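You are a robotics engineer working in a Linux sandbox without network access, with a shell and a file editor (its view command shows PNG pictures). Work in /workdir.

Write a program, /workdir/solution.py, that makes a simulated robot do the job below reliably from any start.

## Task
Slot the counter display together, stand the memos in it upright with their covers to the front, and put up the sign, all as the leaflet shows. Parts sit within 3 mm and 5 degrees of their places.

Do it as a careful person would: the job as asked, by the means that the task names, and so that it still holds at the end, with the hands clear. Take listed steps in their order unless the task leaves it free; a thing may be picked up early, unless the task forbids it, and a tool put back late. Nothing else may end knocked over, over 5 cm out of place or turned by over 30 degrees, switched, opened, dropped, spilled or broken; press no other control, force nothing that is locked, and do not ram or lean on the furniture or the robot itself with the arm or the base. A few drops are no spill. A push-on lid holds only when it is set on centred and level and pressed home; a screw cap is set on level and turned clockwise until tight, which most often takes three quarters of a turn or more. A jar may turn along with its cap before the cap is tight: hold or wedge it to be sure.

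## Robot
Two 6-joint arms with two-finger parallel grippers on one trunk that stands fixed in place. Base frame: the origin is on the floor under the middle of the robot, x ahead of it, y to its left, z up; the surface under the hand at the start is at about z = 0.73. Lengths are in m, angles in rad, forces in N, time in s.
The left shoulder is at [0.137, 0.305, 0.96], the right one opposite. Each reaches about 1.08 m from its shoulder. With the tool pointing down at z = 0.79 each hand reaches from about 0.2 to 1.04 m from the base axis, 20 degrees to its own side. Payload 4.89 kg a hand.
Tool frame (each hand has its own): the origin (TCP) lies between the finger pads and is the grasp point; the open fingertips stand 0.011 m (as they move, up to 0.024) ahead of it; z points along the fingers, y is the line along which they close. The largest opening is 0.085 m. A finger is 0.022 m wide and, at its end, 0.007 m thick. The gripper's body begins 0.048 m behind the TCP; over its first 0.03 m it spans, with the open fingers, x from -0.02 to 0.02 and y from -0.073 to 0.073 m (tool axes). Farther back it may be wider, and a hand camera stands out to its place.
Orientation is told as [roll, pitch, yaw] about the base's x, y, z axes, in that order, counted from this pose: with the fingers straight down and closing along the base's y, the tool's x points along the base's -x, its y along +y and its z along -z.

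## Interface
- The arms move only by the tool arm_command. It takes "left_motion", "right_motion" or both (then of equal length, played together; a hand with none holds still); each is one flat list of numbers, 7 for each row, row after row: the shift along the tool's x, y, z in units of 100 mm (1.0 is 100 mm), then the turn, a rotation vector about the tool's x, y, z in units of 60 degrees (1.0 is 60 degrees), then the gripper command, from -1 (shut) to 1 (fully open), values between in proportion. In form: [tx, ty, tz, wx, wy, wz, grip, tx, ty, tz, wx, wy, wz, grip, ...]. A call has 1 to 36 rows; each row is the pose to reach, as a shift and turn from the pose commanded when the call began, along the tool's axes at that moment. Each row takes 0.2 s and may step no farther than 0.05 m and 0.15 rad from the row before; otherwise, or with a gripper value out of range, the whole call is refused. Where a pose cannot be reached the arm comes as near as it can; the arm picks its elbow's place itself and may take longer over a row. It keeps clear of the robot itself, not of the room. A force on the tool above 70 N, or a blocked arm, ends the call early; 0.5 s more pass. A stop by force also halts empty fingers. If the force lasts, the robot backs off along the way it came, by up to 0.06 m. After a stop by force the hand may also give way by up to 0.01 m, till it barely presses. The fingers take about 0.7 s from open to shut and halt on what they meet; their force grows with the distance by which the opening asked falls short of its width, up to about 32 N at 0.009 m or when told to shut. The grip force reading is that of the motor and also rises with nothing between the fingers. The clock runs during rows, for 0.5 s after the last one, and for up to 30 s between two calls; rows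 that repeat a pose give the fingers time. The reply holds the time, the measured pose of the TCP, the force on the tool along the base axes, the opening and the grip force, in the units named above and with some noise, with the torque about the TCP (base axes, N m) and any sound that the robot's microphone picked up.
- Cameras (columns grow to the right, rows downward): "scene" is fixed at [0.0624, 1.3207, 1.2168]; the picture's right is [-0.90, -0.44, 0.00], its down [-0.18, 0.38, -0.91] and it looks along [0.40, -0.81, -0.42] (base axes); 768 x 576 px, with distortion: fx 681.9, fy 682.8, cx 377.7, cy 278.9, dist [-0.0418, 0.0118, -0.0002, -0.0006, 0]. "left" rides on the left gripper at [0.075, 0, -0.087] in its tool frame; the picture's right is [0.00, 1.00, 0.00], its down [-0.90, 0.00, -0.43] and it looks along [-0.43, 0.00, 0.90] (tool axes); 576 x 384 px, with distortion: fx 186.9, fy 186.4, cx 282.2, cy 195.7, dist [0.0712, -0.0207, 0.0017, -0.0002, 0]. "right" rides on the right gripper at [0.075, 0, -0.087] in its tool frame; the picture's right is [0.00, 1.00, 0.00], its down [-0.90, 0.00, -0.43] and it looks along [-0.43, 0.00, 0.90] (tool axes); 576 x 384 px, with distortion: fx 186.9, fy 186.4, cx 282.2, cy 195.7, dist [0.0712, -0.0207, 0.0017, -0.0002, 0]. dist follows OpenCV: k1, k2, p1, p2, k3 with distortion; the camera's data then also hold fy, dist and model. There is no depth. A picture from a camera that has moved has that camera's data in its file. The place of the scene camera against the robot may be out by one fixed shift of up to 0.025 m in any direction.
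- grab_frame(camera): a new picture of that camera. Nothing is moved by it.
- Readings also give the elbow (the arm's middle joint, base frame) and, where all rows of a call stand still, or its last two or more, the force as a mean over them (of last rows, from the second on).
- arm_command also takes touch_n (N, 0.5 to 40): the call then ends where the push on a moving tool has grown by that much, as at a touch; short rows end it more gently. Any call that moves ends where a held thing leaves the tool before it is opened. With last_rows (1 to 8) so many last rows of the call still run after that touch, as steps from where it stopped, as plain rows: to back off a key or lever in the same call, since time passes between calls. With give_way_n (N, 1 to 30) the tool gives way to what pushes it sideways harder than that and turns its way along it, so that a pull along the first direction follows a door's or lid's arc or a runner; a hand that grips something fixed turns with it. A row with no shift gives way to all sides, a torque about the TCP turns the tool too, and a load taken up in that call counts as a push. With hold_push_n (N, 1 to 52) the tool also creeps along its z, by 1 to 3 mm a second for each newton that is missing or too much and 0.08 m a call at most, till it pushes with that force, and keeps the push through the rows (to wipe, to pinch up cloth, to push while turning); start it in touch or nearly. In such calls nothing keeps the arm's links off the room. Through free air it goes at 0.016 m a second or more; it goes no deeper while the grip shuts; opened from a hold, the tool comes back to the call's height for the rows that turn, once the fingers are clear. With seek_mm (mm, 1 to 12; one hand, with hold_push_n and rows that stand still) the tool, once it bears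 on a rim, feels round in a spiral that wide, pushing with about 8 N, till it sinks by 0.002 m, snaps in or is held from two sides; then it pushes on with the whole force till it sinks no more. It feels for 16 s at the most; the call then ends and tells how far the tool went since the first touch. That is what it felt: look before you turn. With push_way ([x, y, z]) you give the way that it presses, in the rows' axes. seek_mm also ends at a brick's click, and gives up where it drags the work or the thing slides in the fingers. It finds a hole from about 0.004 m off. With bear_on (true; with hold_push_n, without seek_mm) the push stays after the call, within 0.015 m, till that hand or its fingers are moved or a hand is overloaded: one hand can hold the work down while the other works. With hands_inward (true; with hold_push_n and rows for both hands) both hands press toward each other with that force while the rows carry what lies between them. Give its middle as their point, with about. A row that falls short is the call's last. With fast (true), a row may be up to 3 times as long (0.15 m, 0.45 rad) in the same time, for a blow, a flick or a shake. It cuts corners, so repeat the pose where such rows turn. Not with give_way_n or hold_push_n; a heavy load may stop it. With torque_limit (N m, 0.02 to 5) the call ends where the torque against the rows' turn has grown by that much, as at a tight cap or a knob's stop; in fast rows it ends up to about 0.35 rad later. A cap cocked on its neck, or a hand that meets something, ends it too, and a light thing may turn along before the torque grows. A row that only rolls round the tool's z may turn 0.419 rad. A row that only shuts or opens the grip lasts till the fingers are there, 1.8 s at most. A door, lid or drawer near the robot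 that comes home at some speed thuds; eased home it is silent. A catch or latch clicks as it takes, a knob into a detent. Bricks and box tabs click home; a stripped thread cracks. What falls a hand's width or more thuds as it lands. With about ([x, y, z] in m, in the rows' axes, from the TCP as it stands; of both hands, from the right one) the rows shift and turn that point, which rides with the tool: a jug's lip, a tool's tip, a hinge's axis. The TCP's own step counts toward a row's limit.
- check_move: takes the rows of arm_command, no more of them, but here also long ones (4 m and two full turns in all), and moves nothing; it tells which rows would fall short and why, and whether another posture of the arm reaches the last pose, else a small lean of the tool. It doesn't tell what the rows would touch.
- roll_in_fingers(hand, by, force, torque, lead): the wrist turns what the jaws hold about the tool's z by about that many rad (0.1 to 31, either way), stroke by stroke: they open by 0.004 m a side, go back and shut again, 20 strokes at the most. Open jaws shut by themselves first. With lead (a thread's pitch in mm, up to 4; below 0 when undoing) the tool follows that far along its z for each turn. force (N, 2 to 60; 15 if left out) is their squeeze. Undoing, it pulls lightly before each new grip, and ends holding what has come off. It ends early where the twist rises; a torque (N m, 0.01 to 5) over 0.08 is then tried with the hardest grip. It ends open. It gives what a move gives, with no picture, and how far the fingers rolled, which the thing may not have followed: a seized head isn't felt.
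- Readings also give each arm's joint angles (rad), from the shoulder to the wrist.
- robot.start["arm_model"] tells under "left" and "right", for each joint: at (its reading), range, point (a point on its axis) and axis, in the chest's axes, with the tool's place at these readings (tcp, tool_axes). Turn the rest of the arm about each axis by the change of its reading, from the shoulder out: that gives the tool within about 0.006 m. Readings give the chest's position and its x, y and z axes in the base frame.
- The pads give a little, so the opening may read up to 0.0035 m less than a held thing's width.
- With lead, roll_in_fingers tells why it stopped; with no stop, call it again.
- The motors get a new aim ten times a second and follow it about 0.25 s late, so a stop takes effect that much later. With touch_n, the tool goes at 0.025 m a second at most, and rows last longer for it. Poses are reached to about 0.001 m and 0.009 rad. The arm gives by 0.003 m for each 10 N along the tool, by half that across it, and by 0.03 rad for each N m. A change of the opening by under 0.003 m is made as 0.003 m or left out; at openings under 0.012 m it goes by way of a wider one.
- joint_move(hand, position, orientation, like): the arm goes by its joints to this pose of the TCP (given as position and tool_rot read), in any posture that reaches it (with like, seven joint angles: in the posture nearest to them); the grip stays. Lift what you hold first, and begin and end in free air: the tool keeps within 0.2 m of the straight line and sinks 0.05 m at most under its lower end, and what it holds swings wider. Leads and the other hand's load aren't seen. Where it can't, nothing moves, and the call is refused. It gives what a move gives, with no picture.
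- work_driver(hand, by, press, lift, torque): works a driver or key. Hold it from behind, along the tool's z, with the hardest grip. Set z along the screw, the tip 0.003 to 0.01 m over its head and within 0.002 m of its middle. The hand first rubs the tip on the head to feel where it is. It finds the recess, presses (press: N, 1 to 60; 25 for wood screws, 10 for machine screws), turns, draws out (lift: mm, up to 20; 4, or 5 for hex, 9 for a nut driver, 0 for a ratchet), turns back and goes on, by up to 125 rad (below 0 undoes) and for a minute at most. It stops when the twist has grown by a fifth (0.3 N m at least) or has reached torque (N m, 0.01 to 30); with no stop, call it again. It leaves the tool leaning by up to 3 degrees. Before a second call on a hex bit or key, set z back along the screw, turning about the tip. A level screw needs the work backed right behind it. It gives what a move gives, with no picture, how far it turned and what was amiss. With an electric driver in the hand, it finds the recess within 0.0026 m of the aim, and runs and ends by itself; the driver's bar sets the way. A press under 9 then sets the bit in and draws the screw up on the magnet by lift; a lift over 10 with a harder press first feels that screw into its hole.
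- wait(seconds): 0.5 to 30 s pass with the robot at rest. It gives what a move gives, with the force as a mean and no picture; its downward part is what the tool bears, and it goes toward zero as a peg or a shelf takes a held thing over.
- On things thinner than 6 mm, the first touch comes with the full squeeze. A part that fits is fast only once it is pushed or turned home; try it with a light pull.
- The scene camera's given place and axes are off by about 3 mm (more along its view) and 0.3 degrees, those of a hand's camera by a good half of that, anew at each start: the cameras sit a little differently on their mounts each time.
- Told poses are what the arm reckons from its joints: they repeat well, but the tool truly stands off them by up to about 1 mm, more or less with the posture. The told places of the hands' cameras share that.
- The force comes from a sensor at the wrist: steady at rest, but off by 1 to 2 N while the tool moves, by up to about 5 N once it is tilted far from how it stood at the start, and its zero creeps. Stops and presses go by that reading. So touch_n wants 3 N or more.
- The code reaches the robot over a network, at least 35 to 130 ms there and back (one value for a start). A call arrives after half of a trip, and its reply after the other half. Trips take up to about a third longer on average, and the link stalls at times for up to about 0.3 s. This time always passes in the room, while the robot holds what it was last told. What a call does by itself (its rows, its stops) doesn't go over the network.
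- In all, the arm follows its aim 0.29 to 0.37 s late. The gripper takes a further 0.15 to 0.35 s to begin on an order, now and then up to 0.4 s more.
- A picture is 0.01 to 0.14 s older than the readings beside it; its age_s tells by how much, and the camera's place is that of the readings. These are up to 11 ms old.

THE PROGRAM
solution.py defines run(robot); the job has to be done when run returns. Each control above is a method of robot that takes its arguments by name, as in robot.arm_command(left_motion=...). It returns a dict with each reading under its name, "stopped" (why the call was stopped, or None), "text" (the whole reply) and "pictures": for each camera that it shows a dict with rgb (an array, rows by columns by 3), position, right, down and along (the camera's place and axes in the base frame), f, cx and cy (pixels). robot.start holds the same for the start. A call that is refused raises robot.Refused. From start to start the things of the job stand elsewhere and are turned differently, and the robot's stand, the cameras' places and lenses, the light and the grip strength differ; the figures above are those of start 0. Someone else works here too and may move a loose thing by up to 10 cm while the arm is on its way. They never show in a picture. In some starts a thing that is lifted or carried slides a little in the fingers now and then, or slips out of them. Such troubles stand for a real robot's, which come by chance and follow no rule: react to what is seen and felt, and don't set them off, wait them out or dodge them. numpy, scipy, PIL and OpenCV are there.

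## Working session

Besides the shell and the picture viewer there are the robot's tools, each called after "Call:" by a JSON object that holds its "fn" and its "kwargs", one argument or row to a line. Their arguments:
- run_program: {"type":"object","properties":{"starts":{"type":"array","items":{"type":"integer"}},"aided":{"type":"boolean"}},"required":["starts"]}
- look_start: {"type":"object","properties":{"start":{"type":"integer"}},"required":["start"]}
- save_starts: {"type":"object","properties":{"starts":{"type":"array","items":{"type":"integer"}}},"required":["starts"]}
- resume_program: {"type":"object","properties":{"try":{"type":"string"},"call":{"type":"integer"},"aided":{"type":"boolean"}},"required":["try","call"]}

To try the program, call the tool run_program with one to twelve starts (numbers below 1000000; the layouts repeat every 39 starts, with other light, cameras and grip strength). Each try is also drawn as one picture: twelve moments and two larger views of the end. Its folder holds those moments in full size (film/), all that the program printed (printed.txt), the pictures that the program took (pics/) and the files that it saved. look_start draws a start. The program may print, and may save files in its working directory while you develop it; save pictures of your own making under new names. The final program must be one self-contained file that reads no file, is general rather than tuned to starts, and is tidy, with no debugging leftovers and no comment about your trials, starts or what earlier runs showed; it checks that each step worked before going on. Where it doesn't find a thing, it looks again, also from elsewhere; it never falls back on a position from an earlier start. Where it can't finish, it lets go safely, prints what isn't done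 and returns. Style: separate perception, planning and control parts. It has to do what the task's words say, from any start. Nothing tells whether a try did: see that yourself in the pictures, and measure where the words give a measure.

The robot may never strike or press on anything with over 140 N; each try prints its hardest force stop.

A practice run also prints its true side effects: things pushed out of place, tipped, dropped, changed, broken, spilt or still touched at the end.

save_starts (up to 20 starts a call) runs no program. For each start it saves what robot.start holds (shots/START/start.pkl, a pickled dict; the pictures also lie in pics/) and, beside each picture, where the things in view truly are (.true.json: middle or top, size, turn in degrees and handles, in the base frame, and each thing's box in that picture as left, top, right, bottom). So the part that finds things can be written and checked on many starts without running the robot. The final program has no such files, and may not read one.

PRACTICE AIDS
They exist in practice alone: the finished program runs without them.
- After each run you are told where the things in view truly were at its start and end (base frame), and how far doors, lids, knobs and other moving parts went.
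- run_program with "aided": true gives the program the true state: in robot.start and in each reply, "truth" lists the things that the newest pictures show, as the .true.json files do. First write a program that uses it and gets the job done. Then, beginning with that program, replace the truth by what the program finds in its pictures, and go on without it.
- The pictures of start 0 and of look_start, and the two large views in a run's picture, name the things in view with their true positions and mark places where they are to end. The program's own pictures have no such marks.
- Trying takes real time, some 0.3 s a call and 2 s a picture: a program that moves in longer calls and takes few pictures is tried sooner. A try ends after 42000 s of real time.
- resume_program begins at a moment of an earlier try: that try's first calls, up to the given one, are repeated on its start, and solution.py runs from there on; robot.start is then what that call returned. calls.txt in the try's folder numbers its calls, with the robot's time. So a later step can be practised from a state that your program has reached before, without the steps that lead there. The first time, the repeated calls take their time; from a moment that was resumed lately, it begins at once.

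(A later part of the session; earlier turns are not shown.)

```bash
cd /workdir && sed -n 331,600p src/f_planning.py; cat src/g_control.py
```

```text
                                Boxes.join([self.scene.obstacles(), worker.boxes(0.025, 0.03, tools)]))
        routes = (self.route(helper, T) for _, T in itertools.islice(found, 6))
        return next((route for route in routes if route), None)


class Planner(Paths):
    """Chooses where the base stands, and which hand holds which part in what way."""

    HANDOVER = 9.0
    HOPELESS = 40.0
    LIFT = 0.036

    def seat_strain(self, hand, step, base_poses, holds):
        return self.strain(hand, raised(base_poses @ step.seat @ holds, 0, step.entry + 0.008))

    def can_take(self, pick, graze=0.0):
        """Whether the hand has room to come over a part, from above or along its fingers if that lies loose."""
        goal = squared(pick.part) @ pick.grasp
        way_in = [*raised(goal, 0, 0.5 * self.LIFT, self.LIFT), *(backed(goal, 0.02, 0.05) if is_loose(pick.part) else ())]
        obstacles = self.obstacles(pick.hand, [pick.part]).grown(-graze)
        return self.is_clear(pick.hand, np.array(way_in), pick.fingers(), obstacles, 0.0015)

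    def setting(self, pick, step, spare=False, seats=()):
        """How a part that is held like this goes to the step's seat, or to one of those given; None if it cannot."""
        if not pick.from_top:
            return None
        base, options = self.scene.stands[BASE].pose, []
        for seat in seats or [step.seat @ standing(0, 0, 0, turn) for turn in HANDLING[step.shape].turns]:
            home, obstacles = base @ seat @ pick.grasp, self.obstacles(pick.hand, [pick.part])
            early = step.release_heights(home[None], obstacles, spare)[0]
            way = raised(home, min(early, step.entry), step.entry + 0.008)
            cost = self.strain(pick.hand, way) + early / 0.006
            if cost < np.inf and self.is_clear(pick.hand, way, gripper_boxes(0.008), obstacles, 0.0012 if spare else 0.0003):
                options.append((cost, Setting(seat, early)))
        return min(options, key=lambda option: option[0])[1] if options else None

    def fetch(self, step, parts, tight=False):
        """The best way to take one of these parts so that it gets to the step's seat; or None.

        A part that lies loose comes first. Grasps like those already tried for this step count as worse.
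        In a tight spot the fingers may take a shallow hold, and graze what is next to the part.
        """
        base, options = self.scene.stands[BASE].pose, []
        for part, hand in itertools.product(parts, self.hands):
            loose = is_loose(part)
            habit = 1.5 * (hand.duty is not WORKING) - (self.HOPELESS if loose else abs(part.seat[1, 3]) / 0.05)
            costs, holds = grasps(step.shape, shallow=True) if loose or tight else step.grasps
            costs = costs + self.seat_strain(hand, step, base, holds)
            ways = [(costs, standing(0, 0, 0, turn) @ holds, 0) for turn in HANDLING[step.shape].turns]
            costs, holds = loose_grasps(step.shape) if loose else grasps(step.shape, tight)
            ways += [(costs + handovers * self.HANDOVER, holds, handovers) for handovers in range(1, 2 + loose)]
            for costs, holds, handovers in ways:
                costs = costs + habit + self.strain(hand, raised(squared(part) @ holds, 0, self.LIFT))
                costs += 1.5 * sum(norm(holds - pick.grasp, axis=(1, 2)) < 0.3 for pick in step.picks if pick.hand is hand)
                options += [(costs[k], Pick(hand, part, holds[k]), handovers) for k in np.nonzero(costs < np.inf)[0]]
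        meetings = Counter()
        for _, pick, handovers in sorted(options, key=lambda option: option[0]):
            kind = pick.hand, is_loose(pick.part), handovers
            if meetings[kind] < 12 and self.can_take(pick, 0.003 * tight):
                meetings[kind] += handovers > 0
                if self.meeting(pick, step, handovers > 1) if handovers else self.setting(pick, step, spare=True):
                    return pick
        return None

    def pressing(self, part, x, depth):
        """A hand and a tool pose with the shut fingertips across a part's top, near a spot along it, to go so deep."""
        tips, options = gripper_boxes(0), []
        ways = list(itertools.product(HANDLING[part.shape].spots, range(-48, 49, 8), (-30, 0, 30, 150, 180, 210)))
        tools = np.array([part.pose @ pointing((spot * MM, 0, top * MM), yaw * DEG, tilt * DEG)
                          @ pose((-11 * MM * np.sign(tilt), 0, -finger_tip(0) * MM)) for (spot, top, _), tilt, yaw in ways])
        costs = np.array([abs(spot - x / MM) / 20 + abs(tilt) / 12 + 2 * (yaw % 180 == 0) for (spot, _, _), tilt, yaw in ways])
        for hand in self.hands:
            effort = costs + self.strain(hand, raised(tools, -depth, 0.02)) + 3 * (hand.duty is not WORKING)
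            effort += 0.3 * abs(hand.arm.joints(tools) - hand.joints)[:, 5]
            options += [(effort[k], hand, tools[k]) for k in np.nonzero(effort < np.inf)[0]]
        for _, hand, tool in sorted(options, key=lambda option: option[0]):
            beside = self.other(hand).pose if hand.duty is WORKING else None
            if self.is_clear(hand, raised(tool, -depth, 0, 0.02), tips, self.obstacles(hand, [part], beside), 0.0015):
                return hand, tool
        return None

    def dragging(self, part):
        """For a part that lies hemmed in: a hand, a tool pose with its shut tips on the part, and a shift that frees it."""
        shape, things, table = part.shape, self.scene.obstacles([part]), self.scene.footprint()
        solid, middle = Boxes.join([things, self.ROOM]), carry(part.pose, shape.middle)
        holds = [hold for hold in loose_grasps(shape)[1] if (part.pose @ hold)[2, 2] < -0.9 and abs(hold[1, 1]) < 0.7]
        if not holds:
            return None
        fingers, probe = Pick(None, part, holds[0]).fingers(), Boxes([pose(middle)], [1e-4 * np.ones(3)])
        slope = part.pose[:3, 1] / part.pose[2, 1]
        for distance, angle in itertools.product((0.02, 0.035, 0.05, 0.07, 0.1), np.arange(0, 360, 30) * DEG):
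            shift = distance * standing(0, 0, 0, angle + heading(part.pose))[:3, 0]
            way = np.array([pose(share * shift) for share in (0, 0.25, 0.5, 0.75, 1)])
            if (part.boxes.gaps_at(way, things).min() < min(part.boxes.gap(things), 0) - 0.001
                    or probe.at(way[-1]).gap(solid) > probe.gap(solid) + 0.002
                    or cv2.pointPolygonTest(table, (middle + shift)[:2].tolist(), True) < 0
                    or fingers.gaps_at(way[-1] @ part.pose @ np.array(holds), things.grown(0.0015), 0.01).max() < 0.002):
                continue
            for aside, yaw, hand in itertools.product((0, -0.02, 0.02, -0.04, 0.04), range(0, 360, 30), self.hands):
                spot = aside * part.pose[:3, np.argmax(GIRTHS[shape].size)] + unit(slope) * GIRTHS[shape].size[1] * MM / 2
                tool = pointing(middle + spot + finger_tip(0) * MM * UP, heading(part.pose) + yaw * DEG)
                tools = np.concatenate([way @ tool, raised(way[[0, -1]] @ tool, self.LIFT)[0]])
                if self.strain(hand, tools) < 8 and self.is_clear(hand, tools, gripper_boxes(0), self.obstacles(hand, [part]), 0.002):
                    return hand, tool, shift
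        return None

    def meeting(self, pick, step, relay=True):
        """Where a hand holds out its part, and how the other one takes it for the step's seat; or None.

        With relay, a part that is not held from its top may be taken so that the first hand can then take it back.
        """
        (costs, holds), shape = step.grasps, step.shape
        costs = costs + self.seat_strain(self.other(pick.hand), step, self.scene.stands[BASE].pose, holds)
        turns = [standing(0, 0, 0, turn) for turn in HANDLING[shape].turns]
        for_seat = np.tile(costs, len(turns)), np.concatenate([turn @ holds for turn in turns])
        found = self.exchange(pick, *for_seat, lambda taking: self.setting(taking, step, spare=True))
        if found or pick.from_top or not relay:
            return found
        costs, holds = loose_grasps(shape)
        costs = np.where(abs(holds[:, 1, 1]) > 0.7, costs + holds[:, 2, 3] / 0.02, np.inf)
        return self.exchange(pick, costs, holds, lambda taking: self.meeting(taking, step, False))

    def exchange(self, pick, costs, holds, will_do):
        """Where a hand holds out its part, and the cheapest of the other hand's grasps that will do; or None."""
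        giver, taker, shape = pick.hand, self.other(pick.hand), pick.part.shape
        fingers = gripper_boxes(HANDLING[shape].approach * MM)
        gaps = fingers.gaps_at(backed(holds, 0, 0.025, 0.05), pick.fingers().at(backed(pick.grasp, 0, 0.025, 0.05)))
        costs = np.where(gaps.reshape(3, -1).min(0) > 0.024, costs, np.inf)
        places = itertools.product((0.55, 0.65, 0.75), np.arange(-0.2, 0.31, 0.1), (1.0, 1.06))
        middle = pose(-shape.boxes.corners().mean(0))
        poses = np.array([pose(place, turn) @ middle for place in places for turn in HELD_OUT])
        effort = self.strain(giver, backed(poses @ pick.grasp, 0, 0.05)) + 2 * (1 - poses[:, 2, 2])
        things = self.scene.obstacles([pick.part])
        for k in np.argsort(costs)[:min(8, (costs < np.inf).sum())]:
            taking = Pick(taker, pick.part, holds[k])
            if not will_do(taking):
                continue
            total = effort + self.strain(taker, backed(poses @ holds[k], 0, 0.05))
            total += norm(poses[:, :2, 3] - self.scene.stands[BASE].pose[:2, 3], axis=1) / 0.2
            for T in poses[np.argsort(total)[:min(60, (total < np.inf).sum())]]:
                giving = backed(T @ pick.grasp, 0, 0.05)
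                beside = Boxes.join([things, giver.arm.links(giver.arm.joints(giving)).grown(0.03)])
                if (self.is_clear(giver, giving, Boxes.join([pick.fingers(), shape.boxes.at(inv(pick.grasp))]), things, 0.04)
                        and self.is_clear(taker, backed(T @ holds[k], 0, 0.05), fingers, beside, 0.01)):
                    return giving[0], taking
        return None

    def bare_spot(self, hand):
        """A tool pose that holds the hand's load a little over a bare spot of the table; or None."""
        tool, table, obstacles = hand.tool(), self.scene.footprint(), self.obstacles(hand, [hand.load])
        spots = [(x, y) for x in np.arange(0.2, 1, 0.03) for y in np.arange(-0.6, 0.9, 0.03)
                 if cv2.pointPolygonTest(table, (x, y), True) > 0.03]
        for spot, yaw in itertools.product(sorted(spots, key=lambda at: norm(at - hand.pose[:2, 3])), range(0, 360, 45)):
            T = resting(tool, pointing((*spot, 0), yaw * DEG), TABLE_Z + 0.012)
            if self.strain(hand, raised(T, 0, 0.05)) < 8 and self.is_clear(hand, T, tool, obstacles, 0.01):
                return T
        return None

    def effort(self, steps, base_poses):
        """How hard the steps would be with the base at each of these poses."""
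        parts, squares = self.scene.unused(), 0
        for step in steps:
            part = next((p for p in parts if (p.shape, p.colour) == (step.shape, step.colour)), None)
            parts = [p for p in parts if p is not part]
            least = np.full(len(base_poses), self.HOPELESS if part else 0.0)
            for hand in self.hands if part else ():
                costs, holds = step.grasps
                takes = [self.strain(hand, raised(part.pose @ standing(0, 0, 0, turn) @ holds, 0, self.LIFT))
                         for turn in HANDLING[step.shape].turns]
                costs = costs + np.minimum(np.min(takes, 0), self.HANDOVER)
                some = np.argsort(costs)[np.unique(np.geomspace(1, len(costs), 150).astype(int)) - 1]
                seating = self.seat_strain(hand, step, base_poses[:, None], holds[some])
                least = np.minimum(least, (costs[some] + seating).min(1))
            squares = squares + least ** 2
        return np.sqrt(squares)

    def base_move(self, steps):
        """A grasp of the base and a pose near by where the steps are easier to reach; None if it stands well."""
        base, random = self.scene.stands[BASE], np.random.default_rng(0)
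        group = self.scene.group(base)
        bulk = Boxes.join(b.boxes for b in group).at(inv(base.pose))
        others, table = self.scene.obstacles(group), self.scene.footprint()
        room = bulk.at(base.pose).gap(others) - 0.001

        def along(moves, share):
            return np.array([base.pose @ standing(x, y, 0, yaw) for x, y, yaw in share * moves]).reshape(-1, 4, 4)

        def rated(moves):
            for share, margin in ((1, 0.016), (0.5, 0.008), (0.25, 0.008), (0.75, 0.008)):
                moves = moves[bulk.gaps_at(along(moves, share), others, 0.02) > min(margin, room)]
            corners = [BASE.boxes.at(T).corners()[:8, :2].tolist() for T in along(moves, 1)]
            moves = moves[[all(cv2.pointPolygonTest(table, p, True) > -0.002 for p in ps) for ps in corners]][:150]
            size = np.maximum(norm(moves[:, :2], axis=1) / 0.045, abs(moves[:, 2]) / (25 * DEG))
            return list(zip(self.effort(steps, along(moves, 1)) + 2.5 + size + 4 * (size > 1), map(tuple, moves)))

        as_it_is = self.effort(steps, base.pose[None])[0]
        if as_it_is < 9:
            return None
        scale, best = np.array([0.06, 0.06, 25 * DEG]), [(as_it_is, (0, 0, 0))]
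        for shrink in (1, 0.5, 0.25, 0.12):
            seeds = np.array([move for _, move in best[:6]])
            best = sorted(best + rated(random.choice(seeds, 1500) + shrink * scale * random.normal(size=(1500, 3))))
        costs, holds = grasps(BASE)
        note('base move', as_it_is, best[0][0], np.array(best[0][1]) / [MM, MM, DEG])
        for effort, move in best[:40]:
            if effort >= as_it_is:
                break
            way = np.concatenate([along(np.array([move]), share) for share in (0, 0.33, 0.67, 1)])
            tools = np.concatenate([way, raised(way[[0, -1]], self.LIFT)[0]])[:, None] @ holds
            options = [(cost, hand, k) for hand in self.hands
                       for k, cost in enumerate(costs + self.strain(hand, tools)) if cost < 12]
            for _, hand, k in sorted(options, key=lambda option: option[0]):
                pick = Pick(hand, base, holds[k])
                if self.can_take(pick) and self.is_clear(hand, tools[:, k], pick.fingers(), self.obstacles(hand, group), 0.004):
                    return pick, way[-1]
        return None


HELD_OUT = [Rotation.from_euler("xyz", angles, degrees=True).as_matrix()
            for angles in itertools.product((0, -45, 45), (0, -25, 25, -50, 50), range(0, 360, 20))]


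OUTLOOKS = np.array([[pointing((0, 0, 0), yaw * DEG, tilt * DEG) @ pose(turn=roll * DEG * Z) for roll in range(0, 360, 30)]
                     for tilt, every in ((0, 360), (15, 30), (30, 20), (45, 15), (60, 15), (72, 15))
                     for yaw in range(0, 360, every)])
# ======================================================================================
# Control
# ======================================================================================

ROW_SHIFT, ROW_TURN, MOST_ROWS = 0.04, 0.13, 36
THINNEST = 0.0008
RESTING, WORKING, WATCHING = "resting", "working", "watching"


class Trouble(Exception):
    """A move or a check did not go as planned."""


class Hand:
    """One arm: where it is told to be, where it reads itself to be, and what it holds."""

    def __init__(self, side, start):
        self.side = side
        self.arm = Arm(start["arm_model"][side], np.array(start["chest position"]))
        self.mount = Mount(spread(1.8, 1.8, 2.5, 0.18, 0.18, 0.18))
        self.frame = Body(None, np.eye(4))
        self.load, self.duty = None, RESTING
        self.read(start)
        self.aim, self.asked = self.pose, self.opening

    @property
    def pose(self):
        return self.frame.local

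    @property
    def joints(self):
        return self.arm.joints(self.pose)

    def read(self, reply):
        turn = Rotation.from_euler("xyz", reply[self.side + "_tool_rot"]).as_matrix() @ FINGERS_DOWN
        self.frame.local = pose(reply[self.side + "_position"], turn)
        self.opening = float(np.clip(reply[self.side + "_grip_width"], 0, WIDEST))
        self.force = np.array(reply[self.side + "_force"])

    def tool(self, loaded=True):
        """The gripper, with what it holds, in the tool frame."""
        load = [self.load.shape.boxes.at(self.load.local)] if loaded and self.load else []
        return Boxes.join([gripper_boxes(max(self.opening, self.asked)), *load])

    def pick(self):
        """How the hand holds its load."""
        return Pick(self, self.load, inv(self.load.local))

    def boxes(self, round_gripper, round_arm, at=None):
        """The gripper and the arm with these margins, where they are or at one or several tool poses."""
        at = self.pose if at is None else at
        return Boxes.join([gripper_boxes(self.opening).grown(round_gripper).at(at),
                           self.arm.links(self.arm.joints(at)).grown(round_arm)])


class Rig:
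    """The robot's controls: rows of poses, the grip and the cameras."""

    def __init__(self, robot):
        self.robot = robot
        self.hands = [Hand(side, robot.start) for side in ("left", "right")]
        self.scene_mount = Mount(spread(15, 15, 15, 0.4, 0.4, 0.4))
        self.calibrated = False
        self.dither = np.random.default_rng(0)

    def other(self, hand):
        return self.hands[hand is self.hands[0]]

    def view(self, hand, picture, firm=False):
        """A picture from a hand's camera, or with no hand from the scene camera."""
        mount = hand.mount if hand else self.scene_mount
        if self.calibrated:
            play = spread(0.5, 0.3, 0.3, 0.04, 0.04, 0.04) if firm else spread(1.3, 1.3, 1.3, *[0.1 if hand else 0.03] * 3)
            mount = Mount(play, mount.local, firm)
        boxes = [gripper_boxes(h.opening, with_camera=False).at(h.pose).grown(0.0007) if h is hand
                 else h.boxes(0.0015, 0.006) for h in self.hands]
        return View(picture, mount, Boxes.join(boxes))

    def look(self, hand=None, firm=False):
        camera = hand.side if hand else "scene"
        return self.view(hand, self.robot.grab_frame(camera=camera)["pictures"][camera], firm)

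    def follow(self, hand, poses, opening=None, **options):
        """Lead the tool through the poses, one row each. Returns why it was stopped, if it was."""
        hand.asked = hand.asked if opening is None else opening
        grip = float(np.clip(2 * hand.asked / WIDEST - 1, -1, 1))
        for first in range(0, len(poses), MOST_ROWS):
            batch = poses[first:first + MOST_ROWS]
            steps = [twist(inv(hand.aim) @ T) for T in batch]
            rows = [float(v) for s in steps for v in (*s[:3] / 0.1, *s[3:] / (60 * DEG), grip)]
            try:
                reply = self.robot.arm_command(**{hand.side + "_motion": rows}, **options)
            except self.robot.Refused as refusal:
                raise Trouble(f"a move was refused ({refusal})") from None
            for each in self.hands:
                each.read(reply)
            miss = twist(inv(hand.pose) @ batch[-1])
            astray = reply["stopped"] or norm(miss[:3]) > 0.004 or norm(miss[3:]) > 0.03
            hand.aim = hand.pose if astray else batch[-1]
            for each in self.hands:
                if each.load and each.opening < THINNEST:
                    raise Trouble(f"the {each.load.shape.name} has left the fingers")
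            if reply["stopped"]:
                note('stopped', reply["stopped"], hand.force)
                return reply["stopped"]
            if astray and any("out of reach" in name for name in reply):
                raise Trouble("the arm has fallen short of its aim")
        return None

    def go(self, hand, goal, step=ROW_SHIFT, **options):
        """Move the tool straight to a pose."""
        return self.follow(hand, line(hand.aim, goal, step, ROW_TURN), **options)

    def swing(self, hand, postures):
        """Move the arm through joint postures. If it is stopped, it goes back a little along the way it came."""
        poses = []
        for a, b in zip([hand.arm.joints(hand.aim)] + postures, postures):
            fine = hand.arm.tool(np.linspace(a, b, 41))
            steps = np.array([twist(D) for D in inv(fine[:-1]) @ fine[1:]])
            rows = 40 * max(norm(steps[:, :3], axis=1).max() / ROW_SHIFT, norm(steps[:, 3:], axis=1).max() / ROW_TURN)
            poses += list(hand.arm.tool(np.linspace(a, b, int(rows) + 2)[1:]))
        stopped = self.follow(hand, poses)
        if stopped:
            reached = np.argmin([norm(twist(inv(hand.pose) @ T) / ([ROW_SHIFT] * 3 + [ROW_TURN] * 3)) for T in poses])
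            for T in poses[:reached][:-5:-1]:
                self.go(hand, T)
        return stopped

    def grip(self, hand, opening):
        """Open or shut the fingers where the hand is."""
        self.follow(hand, [hand.aim] * 4, opening)

    def settle(self, hand, goal, misfit, tries=8):
        """Bring the tool so near a pose that the misfit of its reading is under 1.

        The arm comes to rest on a coarse grid of poses, so the aim is varied a little from try to try.
        """
        self.go(hand, goal, 0.02)
        bias, most = np.zeros(6), spread(2, 2, 2, 0.7, 0.7, 0.7)
        for k in range(tries):
            if misfit(hand.pose) < 1 + 0.15 * k:
                break
            bias = np.clip(bias + 0.5 * twist(inv(hand.pose) @ goal), -most, most)
            self.go(hand, goal @ untwist(bias + self.dither.uniform(-1, 1, 6) * spread(0.7, 0.3, 0, 0.15, 0.1, 0.1)))
        note('settle', k, misfit(hand.pose))

    def lower(self, hand, depth, touch):
        """Let the tool slowly straight down until it meets something. Returns whether it did."""
        return bool(self.go(hand, shifted(hand.aim, -depth * UP), 0.0015, touch_n=touch))

    def rub(self, hand, across, force):
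        """Push straight down while the tool goes a little to and fro, then lift it. Returns how low it got."""
        poses = [shifted(hand.aim, k * MM * across) for k in (0, 0, 0, 1, 2, 3, 3, 1, -1, -2, -3, -3, -1, 0, 0, 0)]
        self.follow(hand, poses, hold_push_n=force, push_way=(-UP @ hand.aim[:3, :3]).tolist())
        lowest = hand.aim = hand.pose
        self.go(hand, shifted(lowest, 0.02 * UP), 0.01)
        hand.aim = hand.pose
        return lowest[2, 3]
```

```bash
cd /workdir && sed -n 1,350p src/h_job.py
```

```text
class Lookout:
    """Moves the arms about the room, and keeps the scene up to date with their cameras."""

    SCANS = ((("right", 0.42, -0.28, 0, 5), ("right", 0.62, -0.14, 0, 15), ("right", 0.42, 0.06, 0, 5),
              ("left", 0.36, 0.58, 0, 5), ("left", 0.54, 0.60, 0, 0), ("left", 0.64, 0.20, 0, 20), ("left", 0.45, 0.28, 0, 0)),
             (("left", 0.56, 0.42, 0, 10), ("left", 0.42, 0.72, 0, 0), ("left", 0.70, 0.26, 0, 10), ("left", 0.32, 0.40, 0, 15),
              ("right", 0.56, 0.04, 0, 10), ("right", 0.70, 0.0, -45, 15), ("right", 0.62, -0.32, 0, 0)))
    HIGH = 1.16

    def __init__(self, robot):
        self.rig, self.scene = Rig(robot), Scene()
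        self.planner = Planner(self.scene, self.rig.hands)

    def take_route(self, hand, route, duty):
        if route is None:
            raise Trouble("there is no free way for the arm")
        hand.duty = WORKING
        if self.rig.swing(hand, route):
            raise Trouble("the arm was stopped on its way")
        hand.duty = duty

    def move(self, hand, goal):
        """Take a hand to a pose. The other one stays where it is, unless it is empty and bars the way."""
        route, other = self.planner.route(hand, goal), self.rig.other(hand)
        if route is None and not other.load:
            self.park(other)
            route = self.planner.route(hand, goal)
        self.take_route(hand, route, WORKING)

    def send_to_rest(self, hand):
        """Take a hand to its rest if the way is free. Returns whether it is there."""
        route = hand.duty is not RESTING and self.planner.route(hand, self.planner.rest(hand))
        if route:
            self.take_route(hand, route, RESTING)
        return hand.duty is RESTING

    def park(self, hand):
        """Take a hand to its rest. Where the arms bar each other's way, the other one goes first, or they rise."""
        for rising in (None, *sorted(self.rig.hands, key=lambda each: -each.pose[2, 3])):
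            if rising:
                self.take_route(rising, self.planner.climb(rising), WORKING)
            if self.send_to_rest(hand) or (self.send_to_rest(self.rig.other(hand)) and self.send_to_rest(hand)):
                return
        raise Trouble("there is no free way for the arm")

    def travel(self, hand, goal):
        """Take a hand to a pose, with the other one out of the way unless it holds something."""
        if not self.rig.other(hand).load:
            self.park(self.rig.other(hand))
        self.move(hand, goal)

    def post_watcher(self, worker, part, poses, tools):
        """Have the other hand's camera watch a part from the side, if it can."""
        helper = self.rig.other(worker)
        if helper.duty is not WATCHING:
            helper.asked = WIDEST
            route = self.planner.watch_route(worker, part, poses, tools)
            note('watcher', route and mm(inv(poses[-1]) @ helper.arm.tool(route[-1]) @ pose(CAMERA_PLACE))[:3])
            if route:
                self.take_route(helper, route, WATCHING)

    def pictures(self, worker):
        """Views of the work from the hand that does it, from the one that watches and from the scene camera."""
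        watchers = [hand for hand in self.rig.hands if hand.duty is WATCHING]
        return [self.rig.look(worker, firm=True)] + [self.rig.look(camera) for camera in watchers + [None]]

    def look_from(self, points, toward, distance=0.3):
        found = self.planner.overview(points, toward, distance)
        if found is None:
            return []
        self.travel(*found)
        return [self.rig.look(found[0])]

    def look_round(self, root):
        """Close views of a stand from its front and from its back."""
        points = Boxes.join(b.boxes for b in self.scene.group(root)).corners()
        return [view for toward in ((0.15, -0.6, 1), (-0.15, 0.6, 1))
                for view in self.look_from(points, root.pose[:3, :3] @ toward)]

    def look_about(self, spot, turn=0.0):
        """Views of the table round a spot, from above and from four sides."""
        points = Boxes.drawn((-130, 130, -130, 130, 0, 60)).at(standing(*spot[:2], TABLE_Z)).corners()
        sides = [(0.6 * np.cos(angle), 0.6 * np.sin(angle), 1) for angle in turn + np.arange(4) * np.pi / 2]
        return [view for toward in [UP] + sides for view in self.look_from(points, toward, 0.32)]

    def get_up(self):
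        """Calibrate the hands' cameras, and raise the arms from where they start."""
        rig = self.rig
        for hand in rig.hands:
            align_hand_camera(View(rig.robot.start["pictures"][hand.side], hand.mount, Boxes()), hand.pose)
            rig.go(hand, shifted(hand.aim, (self.HIGH - hand.aim[2, 3]) * UP))
        for hand in rig.hands[::-1]:
            rig.swing(hand, [hand.arm.joints(self.planner.rest(hand))])

    def scan(self, attempt):
        """Find the stands from high above, from other spots at each attempt. Returns the views."""
        hands, views = {hand.side: hand for hand in self.rig.hands}, []
        aside = 0.03 * min(attempt, 1) * np.array([np.cos(2.4 * attempt), np.sin(2.4 * attempt), 0])
        self.scene.forget()
        for scan in self.SCANS:
            for side, x, y, yaw, tilt in scan:
                self.travel(hands[side], pointing(aside + (x, y, self.HIGH), yaw * DEG, tilt * DEG))
                views.append(self.rig.look(hands[side]))
            if self.scene.discover(views, max(0.52, 0.6 - 0.03 * attempt)):
                return views
        raise Trouble("not found: " + ", ".join(s.name for s in Scene.STANDS if s not in self.scene.stands))

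    def survey(self, attempt):
        """Find everything, take a close look at the parts, and calibrate the scene camera."""
        scene, far, close, fixed = self.scene, self.scan(attempt), [], []
        scene.fit_all(far)
        for shape in (SHORT_RACK, LONG_RACK, UPRIGHT_RACK, BASE, RAIL_RACK):
            root = scene.stands[shape]
            views = self.look_round(root)
            if not scene.track(views, root, spread(15, 6, 0, 0, 0, 2)):
                self.relocate(root)
                far, views = [], self.look_round(root)
            close += views
            fixed.append(self.rig.look())
        scene.read_memos(close)
        scene.read_name_rail(close)
        scene.fit_all(far + close)
        note('mounts', *[mm(h.mount.local) for h in self.rig.hands], *scene.fitter.match(close, scene.bodies))
        note('found', *[x for b in scene.stands.values() for x in (b.shape.name[:2], mm(b.local)[[0, 1, 5]].round(), scene.fitter.match(close, [b]).share)])
        for hand in self.rig.hands:
            self.park(hand)
        scene.align_camera(fixed + [self.rig.look()])
        self.rig.calibrated = True

    def relocate(self, root):
        """Find a stand that may have been moved, looking from one place after another. Returns whether it has."""
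        before = root.pose
        views = [self.rig.look()] if self.rig.calibrated else []
        for k, toward in enumerate(((-0.3, 0.4, 1), (-0.3, -0.4, 1), (0.1, 0, 1), (-0.8, 0, 1))):
            views += self.look_from(root.boxes.corners(), toward, 0.42)
            if k and self.scene.find_again(views, root):
                self.scene.track(views, root)
                return norm(carry(root.pose @ inv(before), root.boxes.corners()) - root.boxes.corners(), axis=1).max() > 0.006
        raise Trouble(f"the {root.shape.name} is not to be found")

    def confirm(self, views, root):
        """Bring a stand up to date. If the views do not show it, find it and have the step planned anew."""
        if not self.scene.track(views, root):
            if self.relocate(root):
                raise Trouble(f"the {root.shape.name} has been moved")
            self.scene.good_share[root.shape] *= 0.8
            raise Trouble(f"the {root.shape.name} was hard to see")

    def watch(self, views):
        """If the views do not show all stands where they were, find them and have the step planned anew."""
        for root, share in self.scene.out_of_place(views):
            least, self.scene.least_share[root.shape] = self.scene.least_share[root.shape], 0.8 * share
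            if self.relocate(root):
                self.scene.least_share[root.shape] = least
                raise Trouble(f"the {root.shape.name} has been moved")
            raise Trouble(f"the {root.shape.name} was hard to see")


class Job(Lookout):
    """Works through the leaflet's steps: look, plan, move, check."""

    TRIES = 10
    PULL = 7
    PRESSES = (14, 14, 18, 22, 26, 30, 34, 34)
    HELD_PLAY = spread(1, 0.15, 1, 0.2, 0.7, 0.2)
    LOOSE_PLAY = spread(1.5, 1.5, 1.5, 1.5, 1.5, 1.5)
    RACK_SLACK = (0.7, 0.35)
    NUDGES = ((0, 0), (0, 0), (0, 1), (0, -1), (1, 0), (-1, 0), (0, 0), (0, 2), (0, -2))

    def __init__(self, robot):
        super().__init__(robot)
        self.steps = leaflet_steps()
        self.lost = {}

    def holder(self):
        return next((hand for hand in self.rig.hands if hand.load), None)

    def close_on(self, pick, goal):
        """Bring the open fingers from near by over a part, and shut them on it."""
        rig, hand, part = self.rig, pick.hand, pick.part
        if rig.go(hand, goal, 0.01, touch_n=5):
            raise Trouble("the fingers met something")
        rig.settle(hand, goal, lambda tool: norm(twist(inv(goal) @ tool) / spread(3, 0.6, 3, 0.6, 1, 0.6)))
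        rig.grip(hand, 0)
        note('gripped', hand.opening * 1000, hand.force, mm(inv(goal) @ hand.pose))
        if hand.opening < THINNEST:
            raise Trouble("the fingers shut on nothing")
        if hand.opening > pick.width + 0.003:
            raise Trouble("the fingers shut on more than the part")
        held = untwist(twist(inv(hand.pose) @ part.pose @ pick.grasp) * IN_PLANE) @ inv(pick.grasp)
        part.hand_to(hand.frame, self.LOOSE_PLAY if pick.by_edges else self.HELD_PLAY)
        part.local = part.seat = held
        hand.load = part

    def approach(self, pick):
        """Bring a hand over the part that it is to take, and look. Returns the last view."""
        hand, part = pick.hand, pick.part
        root = part.lineage()[-1]
        hand.asked = pick.opening
        self.travel(hand, self.planner.highest(hand, squared(part) @ pick.grasp, 0.09))
        views = self.pictures(hand)
        self.confirm(views[:1], root)
        self.watch(views)
        if self.rig.go(hand, shifted(squared(part) @ pick.grasp, Planner.LIFT * UP), 0.02, touch_n=5):
            raise Trouble("the hand met something")
        view = self.rig.look(hand, firm=True)
        self.confirm([view], root)
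        return view

    def take(self, pick, step, attempt):
        """Take a part out of its rack, or out of the display where it sits badly."""
        rig, scene, hand, part = self.rig, self.scene, pick.hand, pick.part
        before = self.approach(pick)
        stand, seat, play = part.parent, part.seat, part.play
        part.origin = part.origin or (stand, seat, play)
        others = [b for b in scene.group(stand) if b is not part]
        shown = scene.fitter.match([before], others)
        goal, lean = squared(part) @ pick.grasp, twist(inv(seat) @ part.local)[4]
        note('lean', mm(inv(seat) @ part.local))
        self.close_on(pick, goal)
        if part.shape is SIGN:
            # Leaning outward, the post wedges in its hole and lifts the light rack.
            rig.go(hand, part.pose @ pose((0, 0, 0.01), (0, (-1.5 - attempt % 2) * DEG - lean, 0))
                   @ pose((0, 0, -0.01)) @ inv(part.local))
        lifted = shifted(hand.aim, (step.entry + 0.006 if stand.shape is BASE else Planner.LIFT) * UP)
        held_back = rig.go(hand, lifted, 0.008, touch_n=self.PULL)
        after = rig.look(hand, firm=True)
        scene.track([after], stand, spread(4, 4, 0, 0, 0, 1.5))
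        still = scene.fitter.match([after], others)
        note('lifted', hand.force, *shown, *still)
        if held_back or still.share < 0.4 * shown.share:
            rig.go(hand, goal, 0.005, touch_n=self.PULL + 3)
            self.let_go(hand, stand, seat, play)
            raise Trouble(f"the part holds fast in the {stand.shape.name}")

    def pick_up(self, pick):
        """Take up a part that lies or leans loose."""
        rig, hand, part = self.rig, pick.hand, pick.part
        planned, hand.asked = part.pose @ pick.grasp, pick.opening
        self.travel(hand, backed(planned, 0.05)[0])
        views = self.pictures(hand)
        self.watch(views)
        share = self.scene.locate(views, part, spread(4, 0, 4, 0, 3, 0), pose(part.shape.middle))
        goal = part.pose @ pick.grasp
        note('loose', share, mm(inv(planned) @ goal))
        if share < 0.36 or norm((goal - planned)[:3, 3]) > 0.005:
            self.lose(part)
            raise Trouble("the part does not lie where it was seen")
        goal[2, 3] = planned[2, 3]
        rig.go(hand, backed(goal, 0.03)[0])
        self.close_on(pick, goal)
        if rig.go(hand, shifted(hand.aim, Planner.LIFT * UP), 0.008, touch_n=self.PULL):
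            raise Trouble("the part is caught")

    def drag(self, part):
        """Draw a part that lies hemmed in to where the fingers can get round it, if there is such a place."""
        rig, found = self.rig, self.planner.dragging(part)
        if found:
            hand, tool, shift = found
            note('drag', hand.side, mm(tool), shift * 1000)
            hand.asked = 0
            self.travel(hand, shifted(tool, Planner.LIFT * UP))
            rig.go(hand, shifted(tool, 0.008 * UP))
            rig.lower(hand, 0.02, 4)
            rig.go(hand, shifted(hand.aim, shift), 0.004, hold_push_n=5)
            hand.aim, part.local = hand.pose, shifted(part.local, shift)
            self.lose(part)
            rig.go(hand, shifted(hand.aim, Planner.LIFT * UP), 0.012)

    def lay_down(self, hand):
        """Leave the held part on a bare spot of the table."""
        pick, spot = hand.pick(), self.planner.bare_spot(hand)
        if spot is None:
            raise Trouble("there is no room to lay the part down")
        self.travel(hand, spot)
        self.rig.lower(hand, 0.016, 4)
        self.lose(pick.part)
        self.rig.grip(hand, pick.opening)
        self.rig.go(hand, backed(hand.aim, 0.04)[0], 0.012)

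    def put_back(self, hand):
        """Return the held part to its rack, or to the table if it is not held from its top."""
        if not hand.pick().from_top:
            return self.lay_down(hand)
        part, (stand, seat, play) = hand.load, hand.load.origin
        mouth = stand.shape.boxes.corners()[:, 2].max() - seat[2, 3] + 0.004
        self.bring(hand, stand, seat, mouth)
        self.hover(hand, stand.pose @ seat @ pose((mouth + 0.006) * UP))
        for nudge in self.NUDGES:
            self.sight(hand, stand, clear=True)
            self.aim(hand, stand.pose @ seat @ pose(mouth * UP), self.RACK_SLACK, nudge)
            self.rig.lower(hand, mouth, 4)
            self.sight(hand, stand, clear=False)
            if (inv(stand.pose @ seat) @ part.pose)[2, 3] < mouth / 2:
                return self.let_go(hand, stand, seat, play)
            self.withdraw(hand)
        raise Trouble("the part does not go back into its rack")

    def let_go(self, hand, stand, seat, play):
        """Leave the held part in a seat of a stand, and draw the hand up."""
        part, hand.load = hand.load, None
        part.parent, part.local, part.seat, part.play = stand, seat, seat, play
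        self.rig.grip(hand, HANDLING[part.shape].release * MM)
        self.rig.go(hand, self.planner.highest(hand, hand.aim, 0.04), 0.012)

    def find_load(self, views, hand):
        """Find how the part now sits in the fingers. Returns how far it has slid or turned there."""
        part, span = hand.load, spread(10, 0, 14, 0, 8, 0)
        before, pivot = part.boxes.corners(), inv(part.local) if hand.pick().by_edges else pose(inv(part.local)[:3, 3])
        if self.scene.locate(views, part, span, pivot) < 0.58:
            slips = [pivot @ pose(turn=turn * DEG * Y) @ inv(pivot) @ pose(-drop * MM * Z)
                     for turn in (-40, -24, -10, 0, 10, 24, 40) for drop in (0, 16)]
            self.scene.locate(views, part, span, pivot, part.local @ slips)
        part.seat = part.local
        return norm(part.boxes.corners() - before, axis=1).max()

    def hand_over(self, giver, step):
        """Pass the part to the other hand, if that can then bring it to its seat. Returns whether it did."""
        meeting = self.planner.meeting(giver.pick(), step)
        if meeting is None:
            return False
        rig, (held_out, pick), part, released = self.rig, meeting, giver.load, giver.pick().opening
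        note('handover', mm(held_out), mm(pick.grasp))
        self.travel(giver, held_out)
        pick.hand.asked = pick.opening
        self.travel(pick.hand, backed(part.pose @ pick.grasp, 0.05)[0])
        part.play = np.maximum(part.play, spread(1, 1, 1, 0.3, 0.7, 0.3))
        self.find_load(self.pictures(pick.hand), giver)
        rig.go(pick.hand, backed(part.pose @ pick.grasp, 0.035)[0])
        self.close_on(pick, part.pose @ pick.grasp)
        giver.load = None
        rig.grip(giver, released)
        rig.go(giver, backed(giver.aim, 0.05)[0], 0.015)
        return True

    def sight(self, hand, stand, clear):
        """Measure the held part against a stand. Returns how far it has moved in the fingers.

        Only while it is clear of everything is a stand searched for that is not where it was.
        """
        views = self.pictures(hand)
        if clear:
            self.confirm(views, stand)
            self.watch(views)
        else:
            self.scene.track(views, stand)
        moved = self.find_load(views, hand)
        self.scene.fit(views, self.scene.group(stand) + [hand.load])
        note('held', moved * 1000, mm(inv(hand.load.seat) @ hand.load.local))
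        return moved
```

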